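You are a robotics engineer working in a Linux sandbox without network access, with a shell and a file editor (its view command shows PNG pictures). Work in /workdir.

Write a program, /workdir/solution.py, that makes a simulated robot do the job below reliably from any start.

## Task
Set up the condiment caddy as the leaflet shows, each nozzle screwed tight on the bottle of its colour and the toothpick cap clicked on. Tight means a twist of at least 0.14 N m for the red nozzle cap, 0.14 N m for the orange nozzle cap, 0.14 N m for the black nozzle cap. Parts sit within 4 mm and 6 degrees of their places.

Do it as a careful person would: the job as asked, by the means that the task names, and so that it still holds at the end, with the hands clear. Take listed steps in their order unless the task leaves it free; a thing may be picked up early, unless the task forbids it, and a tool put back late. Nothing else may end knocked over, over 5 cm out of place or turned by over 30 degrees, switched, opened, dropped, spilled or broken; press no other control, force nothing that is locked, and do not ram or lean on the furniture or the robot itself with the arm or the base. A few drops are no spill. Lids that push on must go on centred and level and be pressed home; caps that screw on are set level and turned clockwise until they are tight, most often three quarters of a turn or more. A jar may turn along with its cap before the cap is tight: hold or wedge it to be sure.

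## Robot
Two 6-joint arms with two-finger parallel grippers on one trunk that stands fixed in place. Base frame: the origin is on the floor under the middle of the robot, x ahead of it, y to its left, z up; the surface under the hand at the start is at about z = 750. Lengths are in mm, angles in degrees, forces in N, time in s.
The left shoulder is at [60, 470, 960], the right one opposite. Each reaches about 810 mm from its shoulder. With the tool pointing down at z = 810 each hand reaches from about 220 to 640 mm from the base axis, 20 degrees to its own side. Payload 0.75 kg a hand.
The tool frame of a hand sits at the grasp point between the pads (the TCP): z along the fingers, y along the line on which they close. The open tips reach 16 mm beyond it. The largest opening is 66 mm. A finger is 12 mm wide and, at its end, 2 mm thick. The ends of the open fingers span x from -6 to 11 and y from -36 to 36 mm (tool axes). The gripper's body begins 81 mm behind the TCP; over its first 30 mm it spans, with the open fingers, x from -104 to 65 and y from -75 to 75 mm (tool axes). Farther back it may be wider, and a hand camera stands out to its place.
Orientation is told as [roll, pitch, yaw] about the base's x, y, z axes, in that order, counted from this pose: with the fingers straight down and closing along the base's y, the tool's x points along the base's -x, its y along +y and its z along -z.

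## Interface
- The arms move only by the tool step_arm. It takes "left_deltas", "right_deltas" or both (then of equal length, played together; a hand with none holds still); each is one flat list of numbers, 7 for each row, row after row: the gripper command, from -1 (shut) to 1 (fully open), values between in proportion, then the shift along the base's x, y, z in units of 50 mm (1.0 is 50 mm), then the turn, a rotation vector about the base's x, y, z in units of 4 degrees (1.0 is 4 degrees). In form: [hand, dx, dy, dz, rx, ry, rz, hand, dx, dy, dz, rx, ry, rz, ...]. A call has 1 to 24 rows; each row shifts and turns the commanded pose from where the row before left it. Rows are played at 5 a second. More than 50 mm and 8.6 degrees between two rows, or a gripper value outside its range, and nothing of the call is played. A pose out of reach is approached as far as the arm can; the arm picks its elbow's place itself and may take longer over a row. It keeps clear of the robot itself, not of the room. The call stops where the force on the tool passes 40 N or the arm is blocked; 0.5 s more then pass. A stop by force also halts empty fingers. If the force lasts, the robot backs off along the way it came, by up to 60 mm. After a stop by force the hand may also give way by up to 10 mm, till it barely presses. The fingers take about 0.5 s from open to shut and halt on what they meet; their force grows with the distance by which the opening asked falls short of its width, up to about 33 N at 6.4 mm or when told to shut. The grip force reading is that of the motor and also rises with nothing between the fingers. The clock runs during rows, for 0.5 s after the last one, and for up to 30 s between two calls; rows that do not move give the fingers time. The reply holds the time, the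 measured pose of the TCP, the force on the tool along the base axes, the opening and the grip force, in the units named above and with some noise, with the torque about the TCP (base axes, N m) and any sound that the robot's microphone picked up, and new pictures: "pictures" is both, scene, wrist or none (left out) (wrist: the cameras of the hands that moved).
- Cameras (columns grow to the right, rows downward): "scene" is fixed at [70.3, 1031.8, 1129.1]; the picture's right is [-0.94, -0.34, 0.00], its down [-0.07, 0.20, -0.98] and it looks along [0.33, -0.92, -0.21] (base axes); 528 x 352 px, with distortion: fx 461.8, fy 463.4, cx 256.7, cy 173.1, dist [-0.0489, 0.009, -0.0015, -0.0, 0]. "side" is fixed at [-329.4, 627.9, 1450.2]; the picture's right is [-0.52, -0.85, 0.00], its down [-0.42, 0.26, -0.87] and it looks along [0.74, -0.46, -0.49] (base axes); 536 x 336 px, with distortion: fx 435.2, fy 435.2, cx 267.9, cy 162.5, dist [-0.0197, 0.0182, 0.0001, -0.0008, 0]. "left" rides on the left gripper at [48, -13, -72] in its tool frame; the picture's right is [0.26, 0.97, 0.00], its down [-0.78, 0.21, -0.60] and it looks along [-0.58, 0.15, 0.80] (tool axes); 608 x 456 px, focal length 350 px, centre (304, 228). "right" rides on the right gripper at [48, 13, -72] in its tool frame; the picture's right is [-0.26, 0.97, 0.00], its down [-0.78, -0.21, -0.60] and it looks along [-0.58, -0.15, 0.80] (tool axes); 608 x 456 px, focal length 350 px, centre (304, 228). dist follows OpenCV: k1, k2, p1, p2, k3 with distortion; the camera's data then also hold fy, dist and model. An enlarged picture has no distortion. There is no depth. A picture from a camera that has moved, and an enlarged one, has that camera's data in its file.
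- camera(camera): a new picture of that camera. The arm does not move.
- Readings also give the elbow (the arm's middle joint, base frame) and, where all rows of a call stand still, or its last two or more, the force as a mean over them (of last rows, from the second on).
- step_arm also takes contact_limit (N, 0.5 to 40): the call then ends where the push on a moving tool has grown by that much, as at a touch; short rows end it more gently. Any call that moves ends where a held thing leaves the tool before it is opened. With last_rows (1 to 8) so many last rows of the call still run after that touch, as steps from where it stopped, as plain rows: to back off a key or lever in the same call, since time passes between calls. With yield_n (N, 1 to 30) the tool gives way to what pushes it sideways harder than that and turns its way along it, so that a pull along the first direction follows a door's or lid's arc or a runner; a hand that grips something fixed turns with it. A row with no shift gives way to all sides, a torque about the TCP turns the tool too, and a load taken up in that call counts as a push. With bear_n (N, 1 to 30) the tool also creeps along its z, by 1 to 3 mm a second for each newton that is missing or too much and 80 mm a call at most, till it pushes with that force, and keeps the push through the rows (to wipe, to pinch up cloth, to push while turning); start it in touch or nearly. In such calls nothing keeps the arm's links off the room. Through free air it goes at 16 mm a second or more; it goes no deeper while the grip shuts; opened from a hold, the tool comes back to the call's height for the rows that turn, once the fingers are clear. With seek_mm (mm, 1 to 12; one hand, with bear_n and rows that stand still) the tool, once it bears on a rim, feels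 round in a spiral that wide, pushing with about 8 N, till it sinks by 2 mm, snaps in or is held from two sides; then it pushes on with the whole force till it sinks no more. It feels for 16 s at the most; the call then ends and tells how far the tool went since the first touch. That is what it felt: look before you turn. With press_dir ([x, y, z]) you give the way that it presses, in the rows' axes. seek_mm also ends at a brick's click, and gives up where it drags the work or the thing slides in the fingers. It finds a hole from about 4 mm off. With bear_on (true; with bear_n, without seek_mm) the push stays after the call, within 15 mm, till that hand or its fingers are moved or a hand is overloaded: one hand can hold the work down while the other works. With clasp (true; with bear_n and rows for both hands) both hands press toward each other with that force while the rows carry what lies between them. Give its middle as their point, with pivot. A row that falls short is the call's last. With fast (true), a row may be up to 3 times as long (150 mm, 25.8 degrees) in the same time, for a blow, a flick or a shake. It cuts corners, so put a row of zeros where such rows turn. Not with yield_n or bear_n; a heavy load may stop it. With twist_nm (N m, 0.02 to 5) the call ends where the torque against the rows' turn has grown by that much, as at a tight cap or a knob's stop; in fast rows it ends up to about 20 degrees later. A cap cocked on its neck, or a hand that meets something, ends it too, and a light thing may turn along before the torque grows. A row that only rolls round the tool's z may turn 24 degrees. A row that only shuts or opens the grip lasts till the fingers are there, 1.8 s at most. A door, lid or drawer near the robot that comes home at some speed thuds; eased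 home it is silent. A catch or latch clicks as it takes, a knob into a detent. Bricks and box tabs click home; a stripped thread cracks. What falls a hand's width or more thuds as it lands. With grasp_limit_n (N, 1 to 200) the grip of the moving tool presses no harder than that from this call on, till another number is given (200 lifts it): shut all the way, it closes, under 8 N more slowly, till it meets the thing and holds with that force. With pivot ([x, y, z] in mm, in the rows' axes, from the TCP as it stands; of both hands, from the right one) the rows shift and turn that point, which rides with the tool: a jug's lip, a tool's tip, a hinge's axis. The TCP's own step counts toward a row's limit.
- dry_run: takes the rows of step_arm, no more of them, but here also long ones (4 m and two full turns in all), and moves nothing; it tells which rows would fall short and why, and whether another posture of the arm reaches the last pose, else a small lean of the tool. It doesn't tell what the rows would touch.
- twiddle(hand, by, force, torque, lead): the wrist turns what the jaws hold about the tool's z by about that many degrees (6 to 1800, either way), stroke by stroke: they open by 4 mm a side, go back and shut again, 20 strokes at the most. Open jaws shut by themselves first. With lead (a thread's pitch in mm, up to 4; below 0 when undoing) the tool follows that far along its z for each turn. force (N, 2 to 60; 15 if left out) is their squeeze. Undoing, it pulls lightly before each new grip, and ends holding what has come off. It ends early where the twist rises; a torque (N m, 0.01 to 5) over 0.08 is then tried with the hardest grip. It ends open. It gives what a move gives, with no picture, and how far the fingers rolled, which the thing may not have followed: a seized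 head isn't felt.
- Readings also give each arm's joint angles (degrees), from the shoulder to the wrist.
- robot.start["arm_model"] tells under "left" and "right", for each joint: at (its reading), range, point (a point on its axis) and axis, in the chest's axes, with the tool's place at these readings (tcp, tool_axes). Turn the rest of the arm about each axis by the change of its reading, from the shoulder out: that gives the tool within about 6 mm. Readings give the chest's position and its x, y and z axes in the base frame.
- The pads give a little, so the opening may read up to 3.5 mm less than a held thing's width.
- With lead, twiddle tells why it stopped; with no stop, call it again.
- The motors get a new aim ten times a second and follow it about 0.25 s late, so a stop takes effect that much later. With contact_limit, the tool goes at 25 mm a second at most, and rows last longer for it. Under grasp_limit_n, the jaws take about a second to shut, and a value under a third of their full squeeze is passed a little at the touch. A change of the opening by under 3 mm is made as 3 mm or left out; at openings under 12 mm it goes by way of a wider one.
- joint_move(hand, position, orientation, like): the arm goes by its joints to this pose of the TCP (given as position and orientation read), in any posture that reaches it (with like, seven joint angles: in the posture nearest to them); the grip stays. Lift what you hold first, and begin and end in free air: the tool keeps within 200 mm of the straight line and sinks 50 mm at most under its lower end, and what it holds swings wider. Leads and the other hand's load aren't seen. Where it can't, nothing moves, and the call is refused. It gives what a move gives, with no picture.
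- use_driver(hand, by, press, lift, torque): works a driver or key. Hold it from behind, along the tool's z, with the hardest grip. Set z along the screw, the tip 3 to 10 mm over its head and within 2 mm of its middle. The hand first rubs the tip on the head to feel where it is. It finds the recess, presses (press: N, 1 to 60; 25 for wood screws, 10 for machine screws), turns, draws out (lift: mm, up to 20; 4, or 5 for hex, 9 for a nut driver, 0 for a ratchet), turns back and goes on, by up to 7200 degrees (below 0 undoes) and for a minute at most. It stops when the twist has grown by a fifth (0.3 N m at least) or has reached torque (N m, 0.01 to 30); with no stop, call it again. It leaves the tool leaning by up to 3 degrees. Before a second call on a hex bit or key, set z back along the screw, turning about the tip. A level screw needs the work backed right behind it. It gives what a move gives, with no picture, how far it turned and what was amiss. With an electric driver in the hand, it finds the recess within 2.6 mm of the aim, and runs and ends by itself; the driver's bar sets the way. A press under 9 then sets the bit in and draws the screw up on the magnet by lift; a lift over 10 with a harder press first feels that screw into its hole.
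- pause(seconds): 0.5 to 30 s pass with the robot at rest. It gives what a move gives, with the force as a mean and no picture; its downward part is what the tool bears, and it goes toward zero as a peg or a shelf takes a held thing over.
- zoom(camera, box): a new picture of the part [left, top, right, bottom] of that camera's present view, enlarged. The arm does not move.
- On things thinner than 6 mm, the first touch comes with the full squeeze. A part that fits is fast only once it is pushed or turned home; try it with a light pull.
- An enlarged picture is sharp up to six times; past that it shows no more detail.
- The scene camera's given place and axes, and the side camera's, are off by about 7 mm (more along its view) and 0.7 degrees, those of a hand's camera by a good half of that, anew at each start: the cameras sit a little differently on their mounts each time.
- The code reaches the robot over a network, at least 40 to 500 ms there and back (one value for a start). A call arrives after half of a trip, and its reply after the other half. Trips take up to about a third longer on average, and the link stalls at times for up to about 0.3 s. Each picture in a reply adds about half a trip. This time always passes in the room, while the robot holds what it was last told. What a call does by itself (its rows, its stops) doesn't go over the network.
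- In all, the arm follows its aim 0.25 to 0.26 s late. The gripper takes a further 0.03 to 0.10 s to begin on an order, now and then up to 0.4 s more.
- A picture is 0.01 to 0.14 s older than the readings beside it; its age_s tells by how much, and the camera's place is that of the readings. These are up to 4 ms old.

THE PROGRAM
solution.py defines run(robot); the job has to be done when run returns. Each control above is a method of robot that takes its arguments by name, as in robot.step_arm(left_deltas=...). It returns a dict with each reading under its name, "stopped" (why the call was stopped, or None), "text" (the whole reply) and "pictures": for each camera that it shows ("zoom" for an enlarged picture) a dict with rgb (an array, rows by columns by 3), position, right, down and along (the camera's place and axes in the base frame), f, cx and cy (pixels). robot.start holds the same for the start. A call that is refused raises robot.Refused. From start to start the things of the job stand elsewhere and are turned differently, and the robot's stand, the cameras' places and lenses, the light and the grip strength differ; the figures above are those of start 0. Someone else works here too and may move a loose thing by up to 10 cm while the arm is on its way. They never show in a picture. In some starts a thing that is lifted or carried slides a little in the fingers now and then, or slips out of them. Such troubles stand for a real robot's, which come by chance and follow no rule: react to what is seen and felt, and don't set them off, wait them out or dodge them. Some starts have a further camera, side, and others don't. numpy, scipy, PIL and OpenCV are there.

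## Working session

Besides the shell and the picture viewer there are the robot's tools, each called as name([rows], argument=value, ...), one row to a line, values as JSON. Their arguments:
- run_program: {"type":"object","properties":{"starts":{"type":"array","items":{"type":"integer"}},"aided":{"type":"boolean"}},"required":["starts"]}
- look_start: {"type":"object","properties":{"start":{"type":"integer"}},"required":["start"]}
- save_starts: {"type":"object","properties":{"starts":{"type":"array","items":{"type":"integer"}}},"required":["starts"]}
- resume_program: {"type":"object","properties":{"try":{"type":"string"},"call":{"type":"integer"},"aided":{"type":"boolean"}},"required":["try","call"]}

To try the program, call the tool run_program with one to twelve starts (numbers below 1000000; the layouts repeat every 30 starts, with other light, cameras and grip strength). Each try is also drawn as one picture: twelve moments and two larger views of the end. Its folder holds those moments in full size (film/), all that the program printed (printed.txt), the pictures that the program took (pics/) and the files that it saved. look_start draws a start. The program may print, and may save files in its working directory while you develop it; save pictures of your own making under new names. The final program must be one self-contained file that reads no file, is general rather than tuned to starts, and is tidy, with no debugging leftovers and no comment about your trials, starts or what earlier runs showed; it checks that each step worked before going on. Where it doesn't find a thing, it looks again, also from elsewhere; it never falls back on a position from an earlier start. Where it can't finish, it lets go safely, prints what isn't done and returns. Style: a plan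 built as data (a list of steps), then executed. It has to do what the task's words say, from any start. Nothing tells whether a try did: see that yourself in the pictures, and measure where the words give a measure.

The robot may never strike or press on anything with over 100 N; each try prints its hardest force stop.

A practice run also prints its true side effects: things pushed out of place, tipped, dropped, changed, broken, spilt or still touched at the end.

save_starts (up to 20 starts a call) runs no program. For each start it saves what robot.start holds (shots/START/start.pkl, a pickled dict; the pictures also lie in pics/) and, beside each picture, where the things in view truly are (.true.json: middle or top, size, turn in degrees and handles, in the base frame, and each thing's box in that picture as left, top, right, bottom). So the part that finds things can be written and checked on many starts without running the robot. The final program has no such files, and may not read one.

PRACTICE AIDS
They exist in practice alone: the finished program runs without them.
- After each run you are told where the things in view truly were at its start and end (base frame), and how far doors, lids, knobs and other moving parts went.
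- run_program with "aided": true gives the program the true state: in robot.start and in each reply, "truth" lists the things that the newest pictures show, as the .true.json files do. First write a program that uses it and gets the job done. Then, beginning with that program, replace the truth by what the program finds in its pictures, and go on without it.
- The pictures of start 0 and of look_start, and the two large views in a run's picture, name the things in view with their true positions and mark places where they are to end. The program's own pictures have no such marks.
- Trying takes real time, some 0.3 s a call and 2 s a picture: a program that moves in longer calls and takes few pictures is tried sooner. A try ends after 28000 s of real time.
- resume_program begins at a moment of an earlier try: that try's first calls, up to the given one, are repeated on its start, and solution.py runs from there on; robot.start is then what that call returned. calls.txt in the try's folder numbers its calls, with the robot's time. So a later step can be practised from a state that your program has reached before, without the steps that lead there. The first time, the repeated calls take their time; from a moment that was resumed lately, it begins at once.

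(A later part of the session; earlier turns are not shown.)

```bash
cd /workdir; ls; wc -l src/*.py; cat build.sh; ls dev runs
```

```text
build.sh
dev
pics
runs
shots
solution.py
src
start0
   23 src/00_head.py
   79 src/10_geometry.py
   94 src/20_shapes.py
  111 src/25_parts.py
  135 src/30_arm.py
  162 src/40_edges.py
  236 src/50_motion.py
  141 src/60_calibrate.py
  288 src/70_plan.py
 1269 total
#!/bin/bash
# concatenates src/*.py into dev/sol.py; "build.sh final" also writes solution.py
cd /workdir; cat src/*.py > dev/sol.py
[ "$1" = final ] && cp dev/sol.py solution.py
exit 0
dev:
__pycache__
cadfit.py
cal5.py
cal_006_start27.pkl
cal_006_start5.pkl
errm.py
exp.py
k.pkl
kin.py
lay.py
lay.txt
lay0.png
lay1.png
lay2.py
lay3.py
load.py
mont.py
p0.txt
p1.txt
plan_test.py
rig2.py
sc0.png
sc1.png
sd0.png
sheet.py
shp.py
sol.py
t.png
t1.py
t2.png
t2.py
t3.py
t4.py
t5.py
t6.py
t7.py
t8.py

runs:
003_start1
004_start0
005_start0
006_start27
006_start5
007_start5
008_start5
009_start5
010_start27
010_start5
011_start5
012_start0
012_start5
013_start5
014_start5
015_start5
016_start5
017_start5
```

```bash
cd /workdir/src; cat 00_head.py 10_geometry.py 20_shapes.py 25_parts.py
```

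```text
"""Sets up the condiment caddy with two arms, guided by the hand cameras.

Lengths are in mm and angles in radians; a pose is a 4 x 4 matrix in the base frame.
"""
import itertools
from dataclasses import dataclass, field

import cv2
import numpy as np
from scipy.optimize import least_squares
from scipy.spatial import ConvexHull
from scipy.spatial.transform import Rotation

DEG = np.pi / 180
TABLE = 750.0
UP = np.array([0.0, 0.0, 1.0])
RANDOM = np.random.default_rng(0)


class Trouble(Exception):
    """A step did not go as it should."""


# ---------------------------------------------------------------- geometry

def rot(vector):
    return cv2.Rodrigues(np.asarray(vector, float))[0]


def rotvec(R):
    return Rotation.from_matrix(R).as_rotvec()


def rx(a):
    c, s = np.cos(a), np.sin(a)
    return np.array([[1, 0, 0], [0, c, -s], [0, s, c]])


def ry(a):
    c, s = np.cos(a), np.sin(a)
    return np.array([[c, 0, s], [0, 1, 0], [-s, 0, c]])


def rz(a):
    c, s = np.cos(a), np.sin(a)
    return np.array([[c, -s, 0], [s, c, 0], [0, 0, 1]])


def pose(R=None, p=(0, 0, 0)):
    T = np.eye(4)
    if R is not None:
        T[:3, :3] = R
    T[:3, 3] = p
    return T


def inverse(T):
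    return pose(T[:3, :3].T, -T[:3, :3].T @ T[:3, 3])


def apply(T, points):
    return np.asarray(points, float) @ T[:3, :3].T + T[:3, 3]


def shifted(T, shift):
    return pose(T[:3, :3], T[:3, 3] + shift)


def turned(T, R, about):
    return pose(R @ T[:3, :3], about + R @ (T[:3, 3] - about))


def norm(v):
    return np.linalg.norm(v, axis=-1)


def unit(v):
    return v / np.maximum(np.linalg.norm(v, axis=-1, keepdims=True), 1e-9)


def angle(a, b):
    return np.arccos(np.clip(unit(a) @ unit(b), -1, 1))


def wrap(a, period=2 * np.pi):
    return (a + period / 2) % period - period / 2


def heading(v):
    return np.arctan2(v[1], v[0])


def swing(a, b):
    """The shortest rotation that takes direction a to direction b."""
    return rot(unit(np.cross(a, b)) * angle(a, b))


def blend(A, B, t):
    R = rot(t * rotvec(B[:3, :3] @ A[:3, :3].T)) @ A[:3, :3]
    return pose(R, A[:3, 3] + t * (B[:3, 3] - A[:3, 3]))


# ---------------------------------------------------------------- shapes

def ring(z, hx, hy=None, corner=None, x=0.0, y=0.0):
    """A level rectangle with rounded corners, or a circle if only hx is given."""
    if hy is None:
        a = np.arange(48) * 7.5 * DEG
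        return np.c_[x + hx * np.cos(a), y + hx * np.sin(a), np.full(48, z)]
    points = []
    for quarter, (sx, sy) in enumerate([(1, 1), (-1, 1), (-1, -1), (1, -1)]):
        for a in (quarter + np.linspace(0, 1, 7 if corner else 1)) * np.pi / 2:
            points.append([x + sx * (hx - corner) + corner * np.cos(a),
                           y + sy * (hy - corner) + corner * np.sin(a), z])
    return np.array(points)


def lathe(*profile):
    return np.vstack([ring(z, radius) for z, radius in profile])


def box(xs, ys, zs):
    return np.array(list(itertools.product(xs, ys, zs)), float)


def slab(outline, half):
    """An outline in x and z, made thick along y."""
    return np.array([[x, y, z] for x, z in outline for y in (-half, half)], float)


def samples(a, b, step):
    """Points along a segment, each with the piece of the segment that it stands for."""
    n = max(1, int(round(norm(b - a) / step)))
    return a + (np.arange(n)[:, None] + 0.5) / n * (b - a), np.tile((b - a) / n, (n, 1))


def bounding_block(corners):
    """Middle, half sizes and corner radius of an upright rounded box around a solid."""
    low, high = corners.min(axis=0), corners.max(axis=0)
    middle, half = (low + high) / 2, (high - low) / 2
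    diagonal = abs(corners - middle)[:, :2].sum(axis=1).max()
    return np.r_[middle, half, min((half[0] + half[1] - diagonal) / (2 - np.sqrt(2)), *half[:2])]


class Shape:
    """A union of convex solids, with the lines on it that a camera may see.

    marks are closed lines on the surface, each with the normal of the face that it lies on.
    """

    def __init__(self, solids, marks=(), step=2.5):
        self.solids, self.planes, lines = solids, [], []
        for corners in solids:
            hull = ConvexHull(corners)
            normals = hull.equations[:, :3]
            self.planes.append(np.unique(hull.equations.round(3), axis=0))
            for face, neighbours in enumerate(hull.neighbors):
                for k, other in enumerate(neighbours):
                    if face < other and normals[face] @ normals[other] < 0.9999:
                        a, b = corners[np.delete(hull.simplices[face], k)]
                        lines.append((a, b, normals[face], normals[other],
                                      normals[face] @ normals[other] < 0.6))
        for loop, normal in marks:
            for a, b in zip(loop, np.roll(loop, 1, axis=0)):
                lines.append((a, b, normal, normal, True))
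        pieces = [samples(a, b, step) for a, b, *_ in lines]
        counts = [len(points) for points, _ in pieces]
        self.points = np.vstack([points for points, _ in pieces])
        self.tangents = np.vstack([tangents for _, tangents in pieces])
        self.left, self.right, self.sharp = (
            np.repeat([line[k] for line in lines], counts, axis=0) for k in (2, 3, 4))
        corners = np.vstack(solids)
        self.low, self.high = corners.min(axis=0), corners.max(axis=0)
        self.middle = (self.low + self.high) / 2
        self.radius = norm(corners - self.middle).max()
        cells = np.unique((self.points / 9).round(), axis=0, return_index=True)[1]
        self.skin = self.points[cells]
        self.blocks = np.array([bounding_block(corners) for corners in solids])

    def hides(self, points, eye, shrink):
        """Which points are hidden from the eye; all in the shape's own frame."""
        hidden = np.zeros(len(points), bool)
        rays = eye - points
        along = np.clip(((self.middle - points) * rays).sum(1) / (rays * rays).sum(1), 0, 1)
        near = np.flatnonzero(
            norm(points + along[:, None] * rays - self.middle) < self.radius + abs(shrink))
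        for planes in self.planes if len(near) else ():
            height = points[near] @ planes[:, :3].T + planes[:, 3] + shrink
            slope = rays[near] @ planes[:, :3].T
            crossing = -height / np.where(abs(slope) < 1e-9, 1e-9, slope)
            enter = np.where(slope < 0, crossing, 0).max(axis=1)
            leave = np.where(slope >= 0, crossing, 1).min(axis=1)
            hidden[near] |= np.maximum(enter, 0) < np.minimum(leave, 1)
        return hidden


# ---------------------------------------------------------------- the things of the job

CADDY_TOP, CADDY_FLOOR = 34.0, 8.0
POCKETS = {
    "pot": (-92, 44, 28.15), "cup": (-16, 44, 23.2), "tissue box": (78, 44, 39.4, 13.4, 0),
    "red bottle": (-99, -44, 24.2, 24.2, 0), "orange bottle": (-33, -44, 24.2, 24.2, 0),
    "black bottle": (33, -44, 24.2, 24.2, 0), "jar": (99, -44, 17.2),
    "handle": (0, 0, 100, 6.65, 0)}
CADDY = Shape([box((-135, 135), (-80, 80), (0, CADDY_TOP))],
              [(ring(CADDY_TOP, *size, x=x, y=y), UP) for x, y, *size in POCKETS.values()])
POT = Shape([lathe((0, 24.5), (3, 27), (52, 27))], [(ring(52, 24.5), UP)])
LID = Shape([lathe((0, 21), (6, 21)), lathe((6, 27.5), (9, 27.5)),
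             lathe((13.5, 8), (25, 8), (26.2, 7))])
CUP = Shape([lathe((0, 19.5), (3, 22), (90, 22))], [(ring(90, 19.5), UP)])
TISSUE_BOX = Shape([np.vstack([ring(z, 38 - cut, 12 - cut, 3.2 - cut) for z, cut in
                               [(0, 3), (0.9, 0.9), (3, 0), (59.3, 0), (61.4, 0.9), (62.3, 3)]])])
BOTTLE = Shape([np.vstack([ring(0, 20.2, 20.2, 5.6), ring(3, 23, 23, 8.4), ring(90, 23, 23, 8.4),
                           ring(104, 13.3, 13.3, 5)]), lathe((104, 13), (120, 13))])
JAR = Shape([lathe((0, 14), (2, 16), (62, 16))])
JAR_CAP = Shape([lathe((0, 19), (13.5, 19), (15, 17.4))])
NOZZLE = Shape([lathe((0, 17.1), (14.6, 17.1), (20.4, 5.4)), lathe((20.4, 5.4), (44, 3))],
               [(ring(0, 15), -UP)])
HANDLE = Shape([slab([(-99, 0), (99, 0), (99, 40), (58, 68), (-58, 68), (-99, 40)], 6),
                box((42, 58), (-6, 6), (68, 90)), box((-58, -42), (-6, 6), (68, 90)),
                box((-58, 58), (-6, 6), (90, 110))], [(ring(110, 16.2, 2.7, 0), UP)])
CARD = Shape([box((-28, 28), (-2, 2), (14, 70)), box((-15, 15), (-2, 2), (0, 14))])
BUNDLE = Shape([np.array([[15 * np.sin(a), 15 * np.cos(a), z]
                          for a in np.arange(6) * 60 * DEG for z in (0, 200)])])
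RACK = Shape([box((-17, 17), (-66, 18), (0, 22)), box((-55, 55), (-10, 10), (0, 8))])
LEAFLET = Shape([box((-212, 212), (0, 3), (0, 301))])
LEAFLET_LEAN = rx(-30 * DEG)
DECK = Shape([box((-300, 170), (-600, 600), (773, 833))], step=200)


@dataclass(eq=False)
class Thing:
    """A thing, its own z pointing up as it stands in the finished caddy.

    period: the turn about z after which it looks the same (0 if it is round)
    rests: the ways it can lie on the table, the likeliest first
    base, seat: what it goes on or into, and its pose there
    depth: how far it is lowered from first meeting its base until it is seated
    width, grips: how wide it is between the fingers, and the (x, z) where they may hold it
    slack: how exactly it must be lined up with its seat
    topple: from how far off upright it falls onto its foot (None if it cannot stand)
    """
    name: str
    shape: Shape
    period: float = 0.0
    rests: tuple = (np.eye(4),)
    base: "Thing" = None
    seat: np.ndarray = None
    depth: float = 0.0
    width: float = 0.0
    grips: tuple = ()
    slack: float = 1.0
    topple: float = 0.0
    pose: np.ndarray = None
    seated: bool = False

    @property
    def middle(self):
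        return apply(self.pose, self.shape.middle)

    @property
    def goal(self):
        return self.base.pose @ self.seat

    def variants(self, T):
        """The poses that look the same as this one."""
        step = self.period or 15 * DEG
        if not self.period and abs(T[2, 2]) < 0.8:
            T = T @ pose(rz(heading(-T[2, :2])))
        return [T @ pose(rz(k * step)) for k in range(round(2 * np.pi / step))]

    def nearest(self, T, like):
        """The pose that looks the same as T and is turned least from another."""
        R = T[:3, :3].T @ like[:3, :3]
        turn = np.arctan2(R[1, 0] - R[0, 1], R[0, 0] + R[1, 1])
        return T @ pose(rz(turn - wrap(turn, self.period) if self.period else turn))


def catalogue():
    things = {"caddy": Thing("caddy", CADDY, 360 * DEG),
              "rack": Thing("rack", RACK, 360 * DEG),
              "leaflet": Thing("leaflet", LEAFLET, 360 * DEG, (pose(LEAFLET_LEAN, (0, 0, 2)),))}

    def add(name, shape, width, grips, base="caddy", height=CADDY_FLOOR,
            depth=CADDY_TOP - CADDY_FLOOR, **more):
        x, y = POCKETS.get(name, (0, 0))[:2]
        things[name] = Thing(name, shape, base=things[base], seat=pose(p=(x, y, height)),
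                             depth=depth, width=width, grips=grips, **more)

    in_rack = dict(period=180 * DEG, rests=(pose(p=(0, 0, 8)),), slack=0.6, topple=None)
    add("pot", POT, 54, [(0, 42)])
    add("cup", CUP, 44, [(0, 73)])
    add("tissue box", TISSUE_BOX, 24, [(0, 47), (-20, 47), (20, 47)], period=180 * DEG)
    add("lid", LID, 16, [(0, 20)], "pot", 46, 6)
    add("jar", JAR, 32, [(0, 48)])
    add("jar cap", JAR_CAP, 38, [(0, 8)], "jar", 54, 8, slack=0.7)
    for colour in ("red", "orange", "black"):
        add(colour + " bottle", BOTTLE, 46, [(0, 78)], period=90 * DEG)
        add(colour + " nozzle", NOZZLE, 34, [(0, 8)], colour + " bottle", 114, 6, slack=0.8,
            rests=(pose(ry(115.7 * DEG), (-7, 0, 21.8)), np.eye(4)), topple=31 * DEG)
    add("handle", HANDLE, 12, [(0, 100), (-45, 99), (45, 99)], **in_rack)
    add("card", CARD, 4, [(0, 55), (-17, 55), (17, 55)], "handle", 96, 14, **in_rack)
    add("chopsticks", BUNDLE, 30, [(0, 125), (0, 150), (0, 172), (0, 85)], "cup", 3, 87,
        period=60 * DEG, rests=(pose(ry(90 * DEG), (-100, 0, 13.3)),), slack=1.3, topple=None)
    return things
```

```bash
cd /workdir/src; cat 30_arm.py 40_edges.py
```

```text
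# ---------------------------------------------------------------- the arms

UPPER_ARM, FOREARM, HAND = np.array([59.55, 0.0, 300.0]), 300.0, 199.8
LONGEST = 594.0
TOOL_DOWN = np.diag([-1.0, 1.0, -1.0])
WRIST_TO_TOOL = np.array([[0, 0, 1.0], [0, 1, 0], [-1, 0, 0]])
JOINT_LOW = np.array([-110, -70, 25, -150, 16, -168]) * DEG
JOINT_HIGH = np.array([110, 66, 150, 150, 120, 168]) * DEG
FRICTION = np.array([0.15, 0.5, 0.4, 0.2, 0.2, 0.2]) * DEG
WIDEST = 66.0

FINGER_SECTIONS = np.array([  # z, x from, x to, y from, y to: in the tool's axes, when shut
    [16, -2, 7.5, 0, 2], [-33, -23, 18.5, 3.9, 27], [-48, -29, 28, 5, 28], [-70, -22, 20, 5.5, 28]])
FINGERS = [Shape([np.vstack([box(s[1:3], side * s[3:5], s[:1]) for s in FINGER_SECTIONS])], step=99)
           for side in (1, -1)]


def finger_points():
    points = []
    for z in (16, 11, 5, -2, -10, -19, -28, -38, -48, -59):
        x0, x1, y0, y1 = (np.interp(-z, -FINGER_SECTIONS[:, 0], s) for s in FINGER_SECTIONS.T[1:])
        xs = np.linspace(min(x0, -5), max(x1, 9), 3 if z > -15 else 5)
        points.append(box(xs, (y0, y1), [z]))
    return np.vstack(points)


FINGER_POINTS = finger_points()
HAND_BALLS = np.vstack([np.c_[centres, np.full(len(centres), radius)] for centres, radius in [
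    (box((-11, 9), np.linspace(-66, 66, 8), (-74, -92)), 13),
    (box((48,), (-13, 13), (-80,)), 15), (box((28, 48), (-10, 10), (-100,)), 16),
    (box((-102, -86, -70), (-17, 0, 17), (-106, -130)), 14), (box((-48,), (-12, 12), (-135,)), 18),
    (box((0,), (0,), (-130, -165, -200)), 44)]])
FINGERS_END = 2 * len(FINGER_POINTS)
LINK_SHARES = np.array([[1 - t, t] for t in np.arange(1, 7) / 6] + [[0, t] for t in (0.8, 0.6, 0.4)])


def hand_balls(T, opening):
    finger = FINGER_POINTS + [0, opening / 2, 0]
    return (apply(T, np.vstack([finger, finger * [1, -1, 1], HAND_BALLS[:, :3]])),
            np.r_[np.zeros(FINGERS_END), HAND_BALLS[:, 3]])


def chain(q):
    """Elbow, wrist and tool pose, from the shoulder, for six joint angles."""
    upper = rz(q[0]) @ ry(q[1])
    fore = upper @ ry(q[2] - np.pi / 2)
    hand = fore @ rx(q[3]) @ ry(q[4]) @ rx(q[5])
    elbow = upper @ UPPER_ARM
    wrist = elbow + FOREARM * fore[:, 0]
    return elbow, wrist, pose(hand @ WRIST_TO_TOOL, wrist + HAND * hand[:, 0])


def unchain(T):
    """The joint angles that put the tool at a pose from the shoulder, or as near as they can."""
    wrist = T[:3, 3] - HAND * T[:3, 2]
    a, b, span = norm(UPPER_ARM), FOREARM, norm(wrist)
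    rise = np.arcsin(wrist[2] / span)
    upper = rise + np.arccos(np.clip((a * a + span * span - b * b) / (2 * a * span), -1, 1))
    fore = rise - np.arccos(np.clip((b * b + span * span - a * a) / (2 * b * span), -1, 1))
    shoulder = np.arctan2(UPPER_ARM[2], UPPER_ARM[0]) - upper
    M = (rz(heading(wrist)) @ ry(-fore)).T @ T[:3, :3] @ WRIST_TO_TOOL.T
    return np.array([heading(wrist), shoulder, np.pi / 2 - fore - shoulder,
                     np.arctan2(M[1, 0], -M[2, 0]), np.arccos(np.clip(M[0, 0], -1, 1)),
                     np.arctan2(M[0, 1], M[0, 2])])


def camera_pose(picture):
    axes = np.array([picture["right"], picture["down"], picture["along"]]).T
    return pose(Rotation.from_matrix(axes).as_matrix(), picture["position"])


class Arm:
    """One arm: its readings, and how its true pose differs from them.

    Joint angles are always as read; tool and camera poses are the true ones.
    """

    def __init__(self, name, start):
        self.name = name
        self.shoulder = np.add(start["chest position"], start["arm_model"][name]["point"][1])
        self.side = np.sign(self.shoulder[1])
        self.read(start)
        self.given_mount = inverse(self.reading) @ camera_pose(start["pictures"][name])
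        self.set_errors(np.zeros(18))
        self.bias = np.zeros(6)
        self.restart()
        self.grip = WIDEST
        self.load = None
        self.hold = None

    def read(self, reply):
        roll, pitch, yaw = np.array(reply[self.name + "_orientation"]) * DEG
        self.reading = pose(rz(yaw) @ ry(pitch) @ rx(roll) @ TOOL_DOWN,
                            reply[self.name + "_position"])
        self.q = unchain(shifted(self.reading, -self.shoulder))
        self.opening = reply[self.name + "_opening"]

    def restart(self):
        """Takes the present pose as the commanded one, as the robot does after a stop."""
        self.command, self.aim, self.sense = self.reading, self.q, np.zeros(6)

    def set_errors(self, errors):
        """Offsets of the joints, of the camera's mount and of the arm's foot."""
        self.errors = errors
        self.mount = self.given_mount @ pose(rot(errors[9:12]), errors[6:9])
        self.foot = pose(rot(errors[15:18]), self.shoulder + errors[12:15])
        self.from_foot = inverse(self.foot)

    def tool(self, q=None):
        return self.foot @ chain((self.q if q is None else q) + self.errors[:6])[2]

    def joints(self, T):
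        """Joint angles for a tool pose, or None if it is out of comfortable reach."""
        local = self.from_foot @ T
        if norm(local[:3, 3] - HAND * local[:3, 2]) > LONGEST:
            return None
        q = unchain(local) - self.errors[:6]
        return q if (q > JOINT_LOW).all() and (q < JOINT_HIGH).all() else None

    def joints_at(self, picture):
        tool = camera_pose(picture) @ inverse(self.given_mount)
        return unchain(shifted(tool, -self.shoulder))

    def balls(self, q, opening):
        """Centres and radii of balls that cover the arm, the fingers' first."""
        elbow, wrist, T = chain(q + self.errors[:6])
        centres, radii = hand_balls(T, opening)
        links = LINK_SHARES @ np.array([wrist, elbow])
        return apply(self.foot, np.vstack([centres, links])), np.r_[radii, np.full(len(links), 45)]

    def fingers(self, T, opening):
        return [(shape, T @ pose(p=(0, side * opening / 2, 0)))
                for shape, side in zip(FINGERS, (1, -1))]


# ---------------------------------------------------------------- fitting shapes to pictures

class View:
    """A picture with its camera's pose and the things that stand in front of the camera."""

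    def __init__(self, picture, camera, screens=()):
        self.rgb = picture["rgb"]
        self.image = cv2.GaussianBlur(self.rgb.astype(np.float32), (0, 0), 0.7)
        self.focal = picture["f"]
        self.centre = np.array([picture["cx"], picture["cy"]]) - 0.5
        self.size = np.array(self.rgb.shape[1::-1])
        self.camera = camera
        self.screens = list(screens)

    def project(self, points):
        """Pixels and depths of points in the base frame."""
        local = (points - self.camera[:3, 3]) @ self.camera[:3, :3]
        depth = local[..., 2]
        return self.centre + self.focal * local[..., :2] / np.maximum(depth, 1)[..., None], depth

    def inside(self, pixels, margin=3):
        return ((pixels > margin) & (pixels < self.size - 1 - margin)).all(axis=-1)

    def clear(self, points, others=()):
        """Which points neither the hand nor the other things hide."""
        seen = np.ones(len(points), bool)
        for shape, T in itertools.chain(self.screens, others):
            back = inverse(T)
            seen &= ~shape.hides(apply(back, points), apply(back, self.camera[:3, 3]), -0.8)
        return seen


def lookup(image, pixels):
    pixels = pixels.astype(np.float32)
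    return cv2.remap(image, pixels[..., 0], pixels[..., 1], cv2.INTER_LINEAR,
                     borderMode=cv2.BORDER_REPLICATE)


@dataclass
class Contour:
    """The lines of a shape that a view should show, as points."""
    points: np.ndarray
    pixels: np.ndarray
    across: np.ndarray
    slope: np.ndarray
    weight: np.ndarray
    outer: np.ndarray


def contour(view, shape, T, others=(), most=350):
    eye = apply(inverse(T), view.camera[:3, 3])
    rays = unit(eye - shape.points)
    left, right = (shape.left * rays).sum(1), (shape.right * rays).sum(1)
    outer = left * right < 0
    index = np.flatnonzero(outer | (shape.sharp & (left > 0.08) & (right > 0.08)))
    pixels, depth = view.project(apply(T, shape.points[index]))
    index = index[view.inside(pixels) & (depth > 20)]
    index = index[~shape.hides(shape.points[index], eye, 0.15)]
    index = index[view.clear(apply(T, shape.points[index]), others)]
    thinning = max(1.0, len(index) / most)
    index = index[np.arange(0, len(index) - 0.5, thinning).astype(int)]
    points = apply(T, shape.points[index])
    pixels, depth = view.project(points)
    step = view.project(points + 0.01 * shape.tangents[index] @ T[:3, :3].T)[0] - pixels
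    across = unit(step[:, ::-1] * [-1, 1])
    sideways = -(across * (pixels - view.centre)).sum(1)
    gradient = np.c_[across * view.focal, sideways] / depth[:, None] @ view.camera[:3, :3].T
    slope = np.c_[gradient, np.cross(points - apply(T, shape.middle), gradient)]
    weight = np.minimum(1, 100 * norm(step) * thinning / 5)
    return Contour(shape.points[index], pixels, across, slope, weight, outer[index])


def edges_across(view, lines, reach, count=6):
    """Offsets and strengths of the clearest edges that run beside each point of a contour."""
    offsets = np.arange(-reach - 1.5, reach + 1.6, 0.5)
    along = lines.across[:, None, ::-1] * [-1, 1]
    grid = lines.pixels[:, None] + offsets[None, :, None] * lines.across[:, None]
    before, middle, after = (lookup(view.image, grid + s * along) for s in (-1.3, 0, 1.3))
    values = (before + middle + after) / 3
    change = values[:, 2:] - values[:, :-2]
    size = np.sqrt((change ** 2).sum(2) + 3 * change.var(axis=2) * 3)
    lengthwise = norm(after - before)[:, 1:-1] / 2.6
    light = values[:, 1:-1].mean(2) + 40
    a, b, c = size[:, :-2], size[:, 1:-1], size[:, 2:]
    contrast = np.maximum(b - 1.5 * lengthwise[:, 1:-1], 0) / light[:, 1:-1]
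    strength = contrast ** 2 / (contrast ** 2 + 0.07 ** 2) * (1 + np.minimum(contrast, 0.3)) / 1.3
    strength *= (b > a) & (b >= c) & view.inside(grid[:, 2:-2], 1)
    place = offsets[2:-2] + 0.25 * (a - c) / np.minimum(a - 2 * b + c, -1e-6)
    best = np.argsort(-strength, axis=1)[:, :count]
    return np.take_along_axis(place, best, 1), np.take_along_axis(strength, best, 1)


@dataclass
class Fit:
    """support: the share of the expected lines that was found; amount: how much was expected."""
    pose: np.ndarray
    support: float = 0.0
    amount: float = 0.0
    information: np.ndarray = field(default_factory=lambda: np.zeros((6, 6)))


def freedom(xy, z=0.0, lean=0.0, yaw=0.0):
    """How far a pose may be off: shifts and turns along the base's axes."""
    return np.diag([xy, xy, z, lean, lean, yaw])


def search(slope, weight, places, strengths, rounds=6, count=500):
    """The change of pose, in units of its spread, that puts most lines on edges."""
    size = slope.shape[1]
    crowd = np.vstack([np.zeros(size), RANDOM.normal(size=(count, size))])
    reach = norm(slope)
    for level in range(rounds):
        scale = 0.35 * 0.6 ** level
        width = np.maximum(scale * reach, 0.8)[:, None]
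        ticks = np.linspace(-1, 1, 161) * (3 * reach[:, None] + 3)
        table = (strengths[:, None] * np.exp(
            -0.5 * ((ticks[..., None] - places[:, None]) / width[..., None]) ** 2)).max(axis=2)
        column = np.clip(np.rint(80 + 80 * (crowd @ slope.T) / ticks[:, -1]), 0, 160).astype(int)
        score = table[np.arange(len(slope)), column] @ weight / weight.sum()
        order = np.argsort(0.004 * (crowd ** 2).sum(1) - score)
        best = crowd[order[:40]]
        parents = best[RANDOM.integers(40, size=count)]
        spread = scale * RANDOM.uniform(0.2, 1.2, (count, 1))
        crowd = np.vstack([best, parents + spread * RANDOM.normal(size=(count, size))])
    return crowd[0]


def fit(views, shape, T, spread, others=(), passes=(1.0, 0.25, 0.0, 0.0), blur=0.25):
    """Moves a shape, within the given spread, until its lines lie on the pictures' edges."""
    spread = spread[:, norm(spread.T) > 0]
    total, result = np.zeros(spread.shape[1]), Fit(T)
    for share in passes:
        found = [(view, contour(view, shape, T, others)) for view in views]
        found = [(view, lines) for view, lines in found if len(lines.weight) > 5]
        if not found:
            return Fit(T)
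        slope = np.vstack([lines.slope for _, lines in found])
        weight = np.concatenate([lines.weight * np.where(lines.outer, 1, 0.6) for _, lines in found])
        moved = slope @ spread
        reach = np.clip(np.ceil(2.5 * share * np.percentile(norm(moved), 80)), 4, 60)
        places, strengths = (np.vstack(part) for part in
                             zip(*[edges_across(view, lines, reach) for view, lines in found]))
        change = np.zeros_like(total)
        if share:
            change = share * search(moved * share, weight, places, strengths)
        noise = np.hypot(0.45, blur * norm(slope[:, :3]))
        for width in (2.5, 1.8, 1.3, 1.0, 1.0):
            miss = (places - (moved @ change)[:, None]) / noise[:, None]
            match = strengths * np.exp(-0.5 * (miss / (1.3 * width)) ** 2)
            k = match.argmax(axis=1)[:, None]
            match, miss = (np.take_along_axis(x, k, 1)[:, 0] for x in (match, miss))
            trust = weight * match / noise ** 2
            change += np.linalg.solve(moved.T @ (moved * trust[:, None]) + np.eye(len(total)),
                                      moved.T @ (trust * miss * noise) - total - change)
        total += change
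        step = spread @ change
        T = shifted(turned(T, rot(step[3:]), apply(T, shape.middle)), step[:3])
        result = Fit(T, weight @ match / weight.sum(), weight.sum(),
                     slope.T @ (slope * trust[:, None]))
    return result
```

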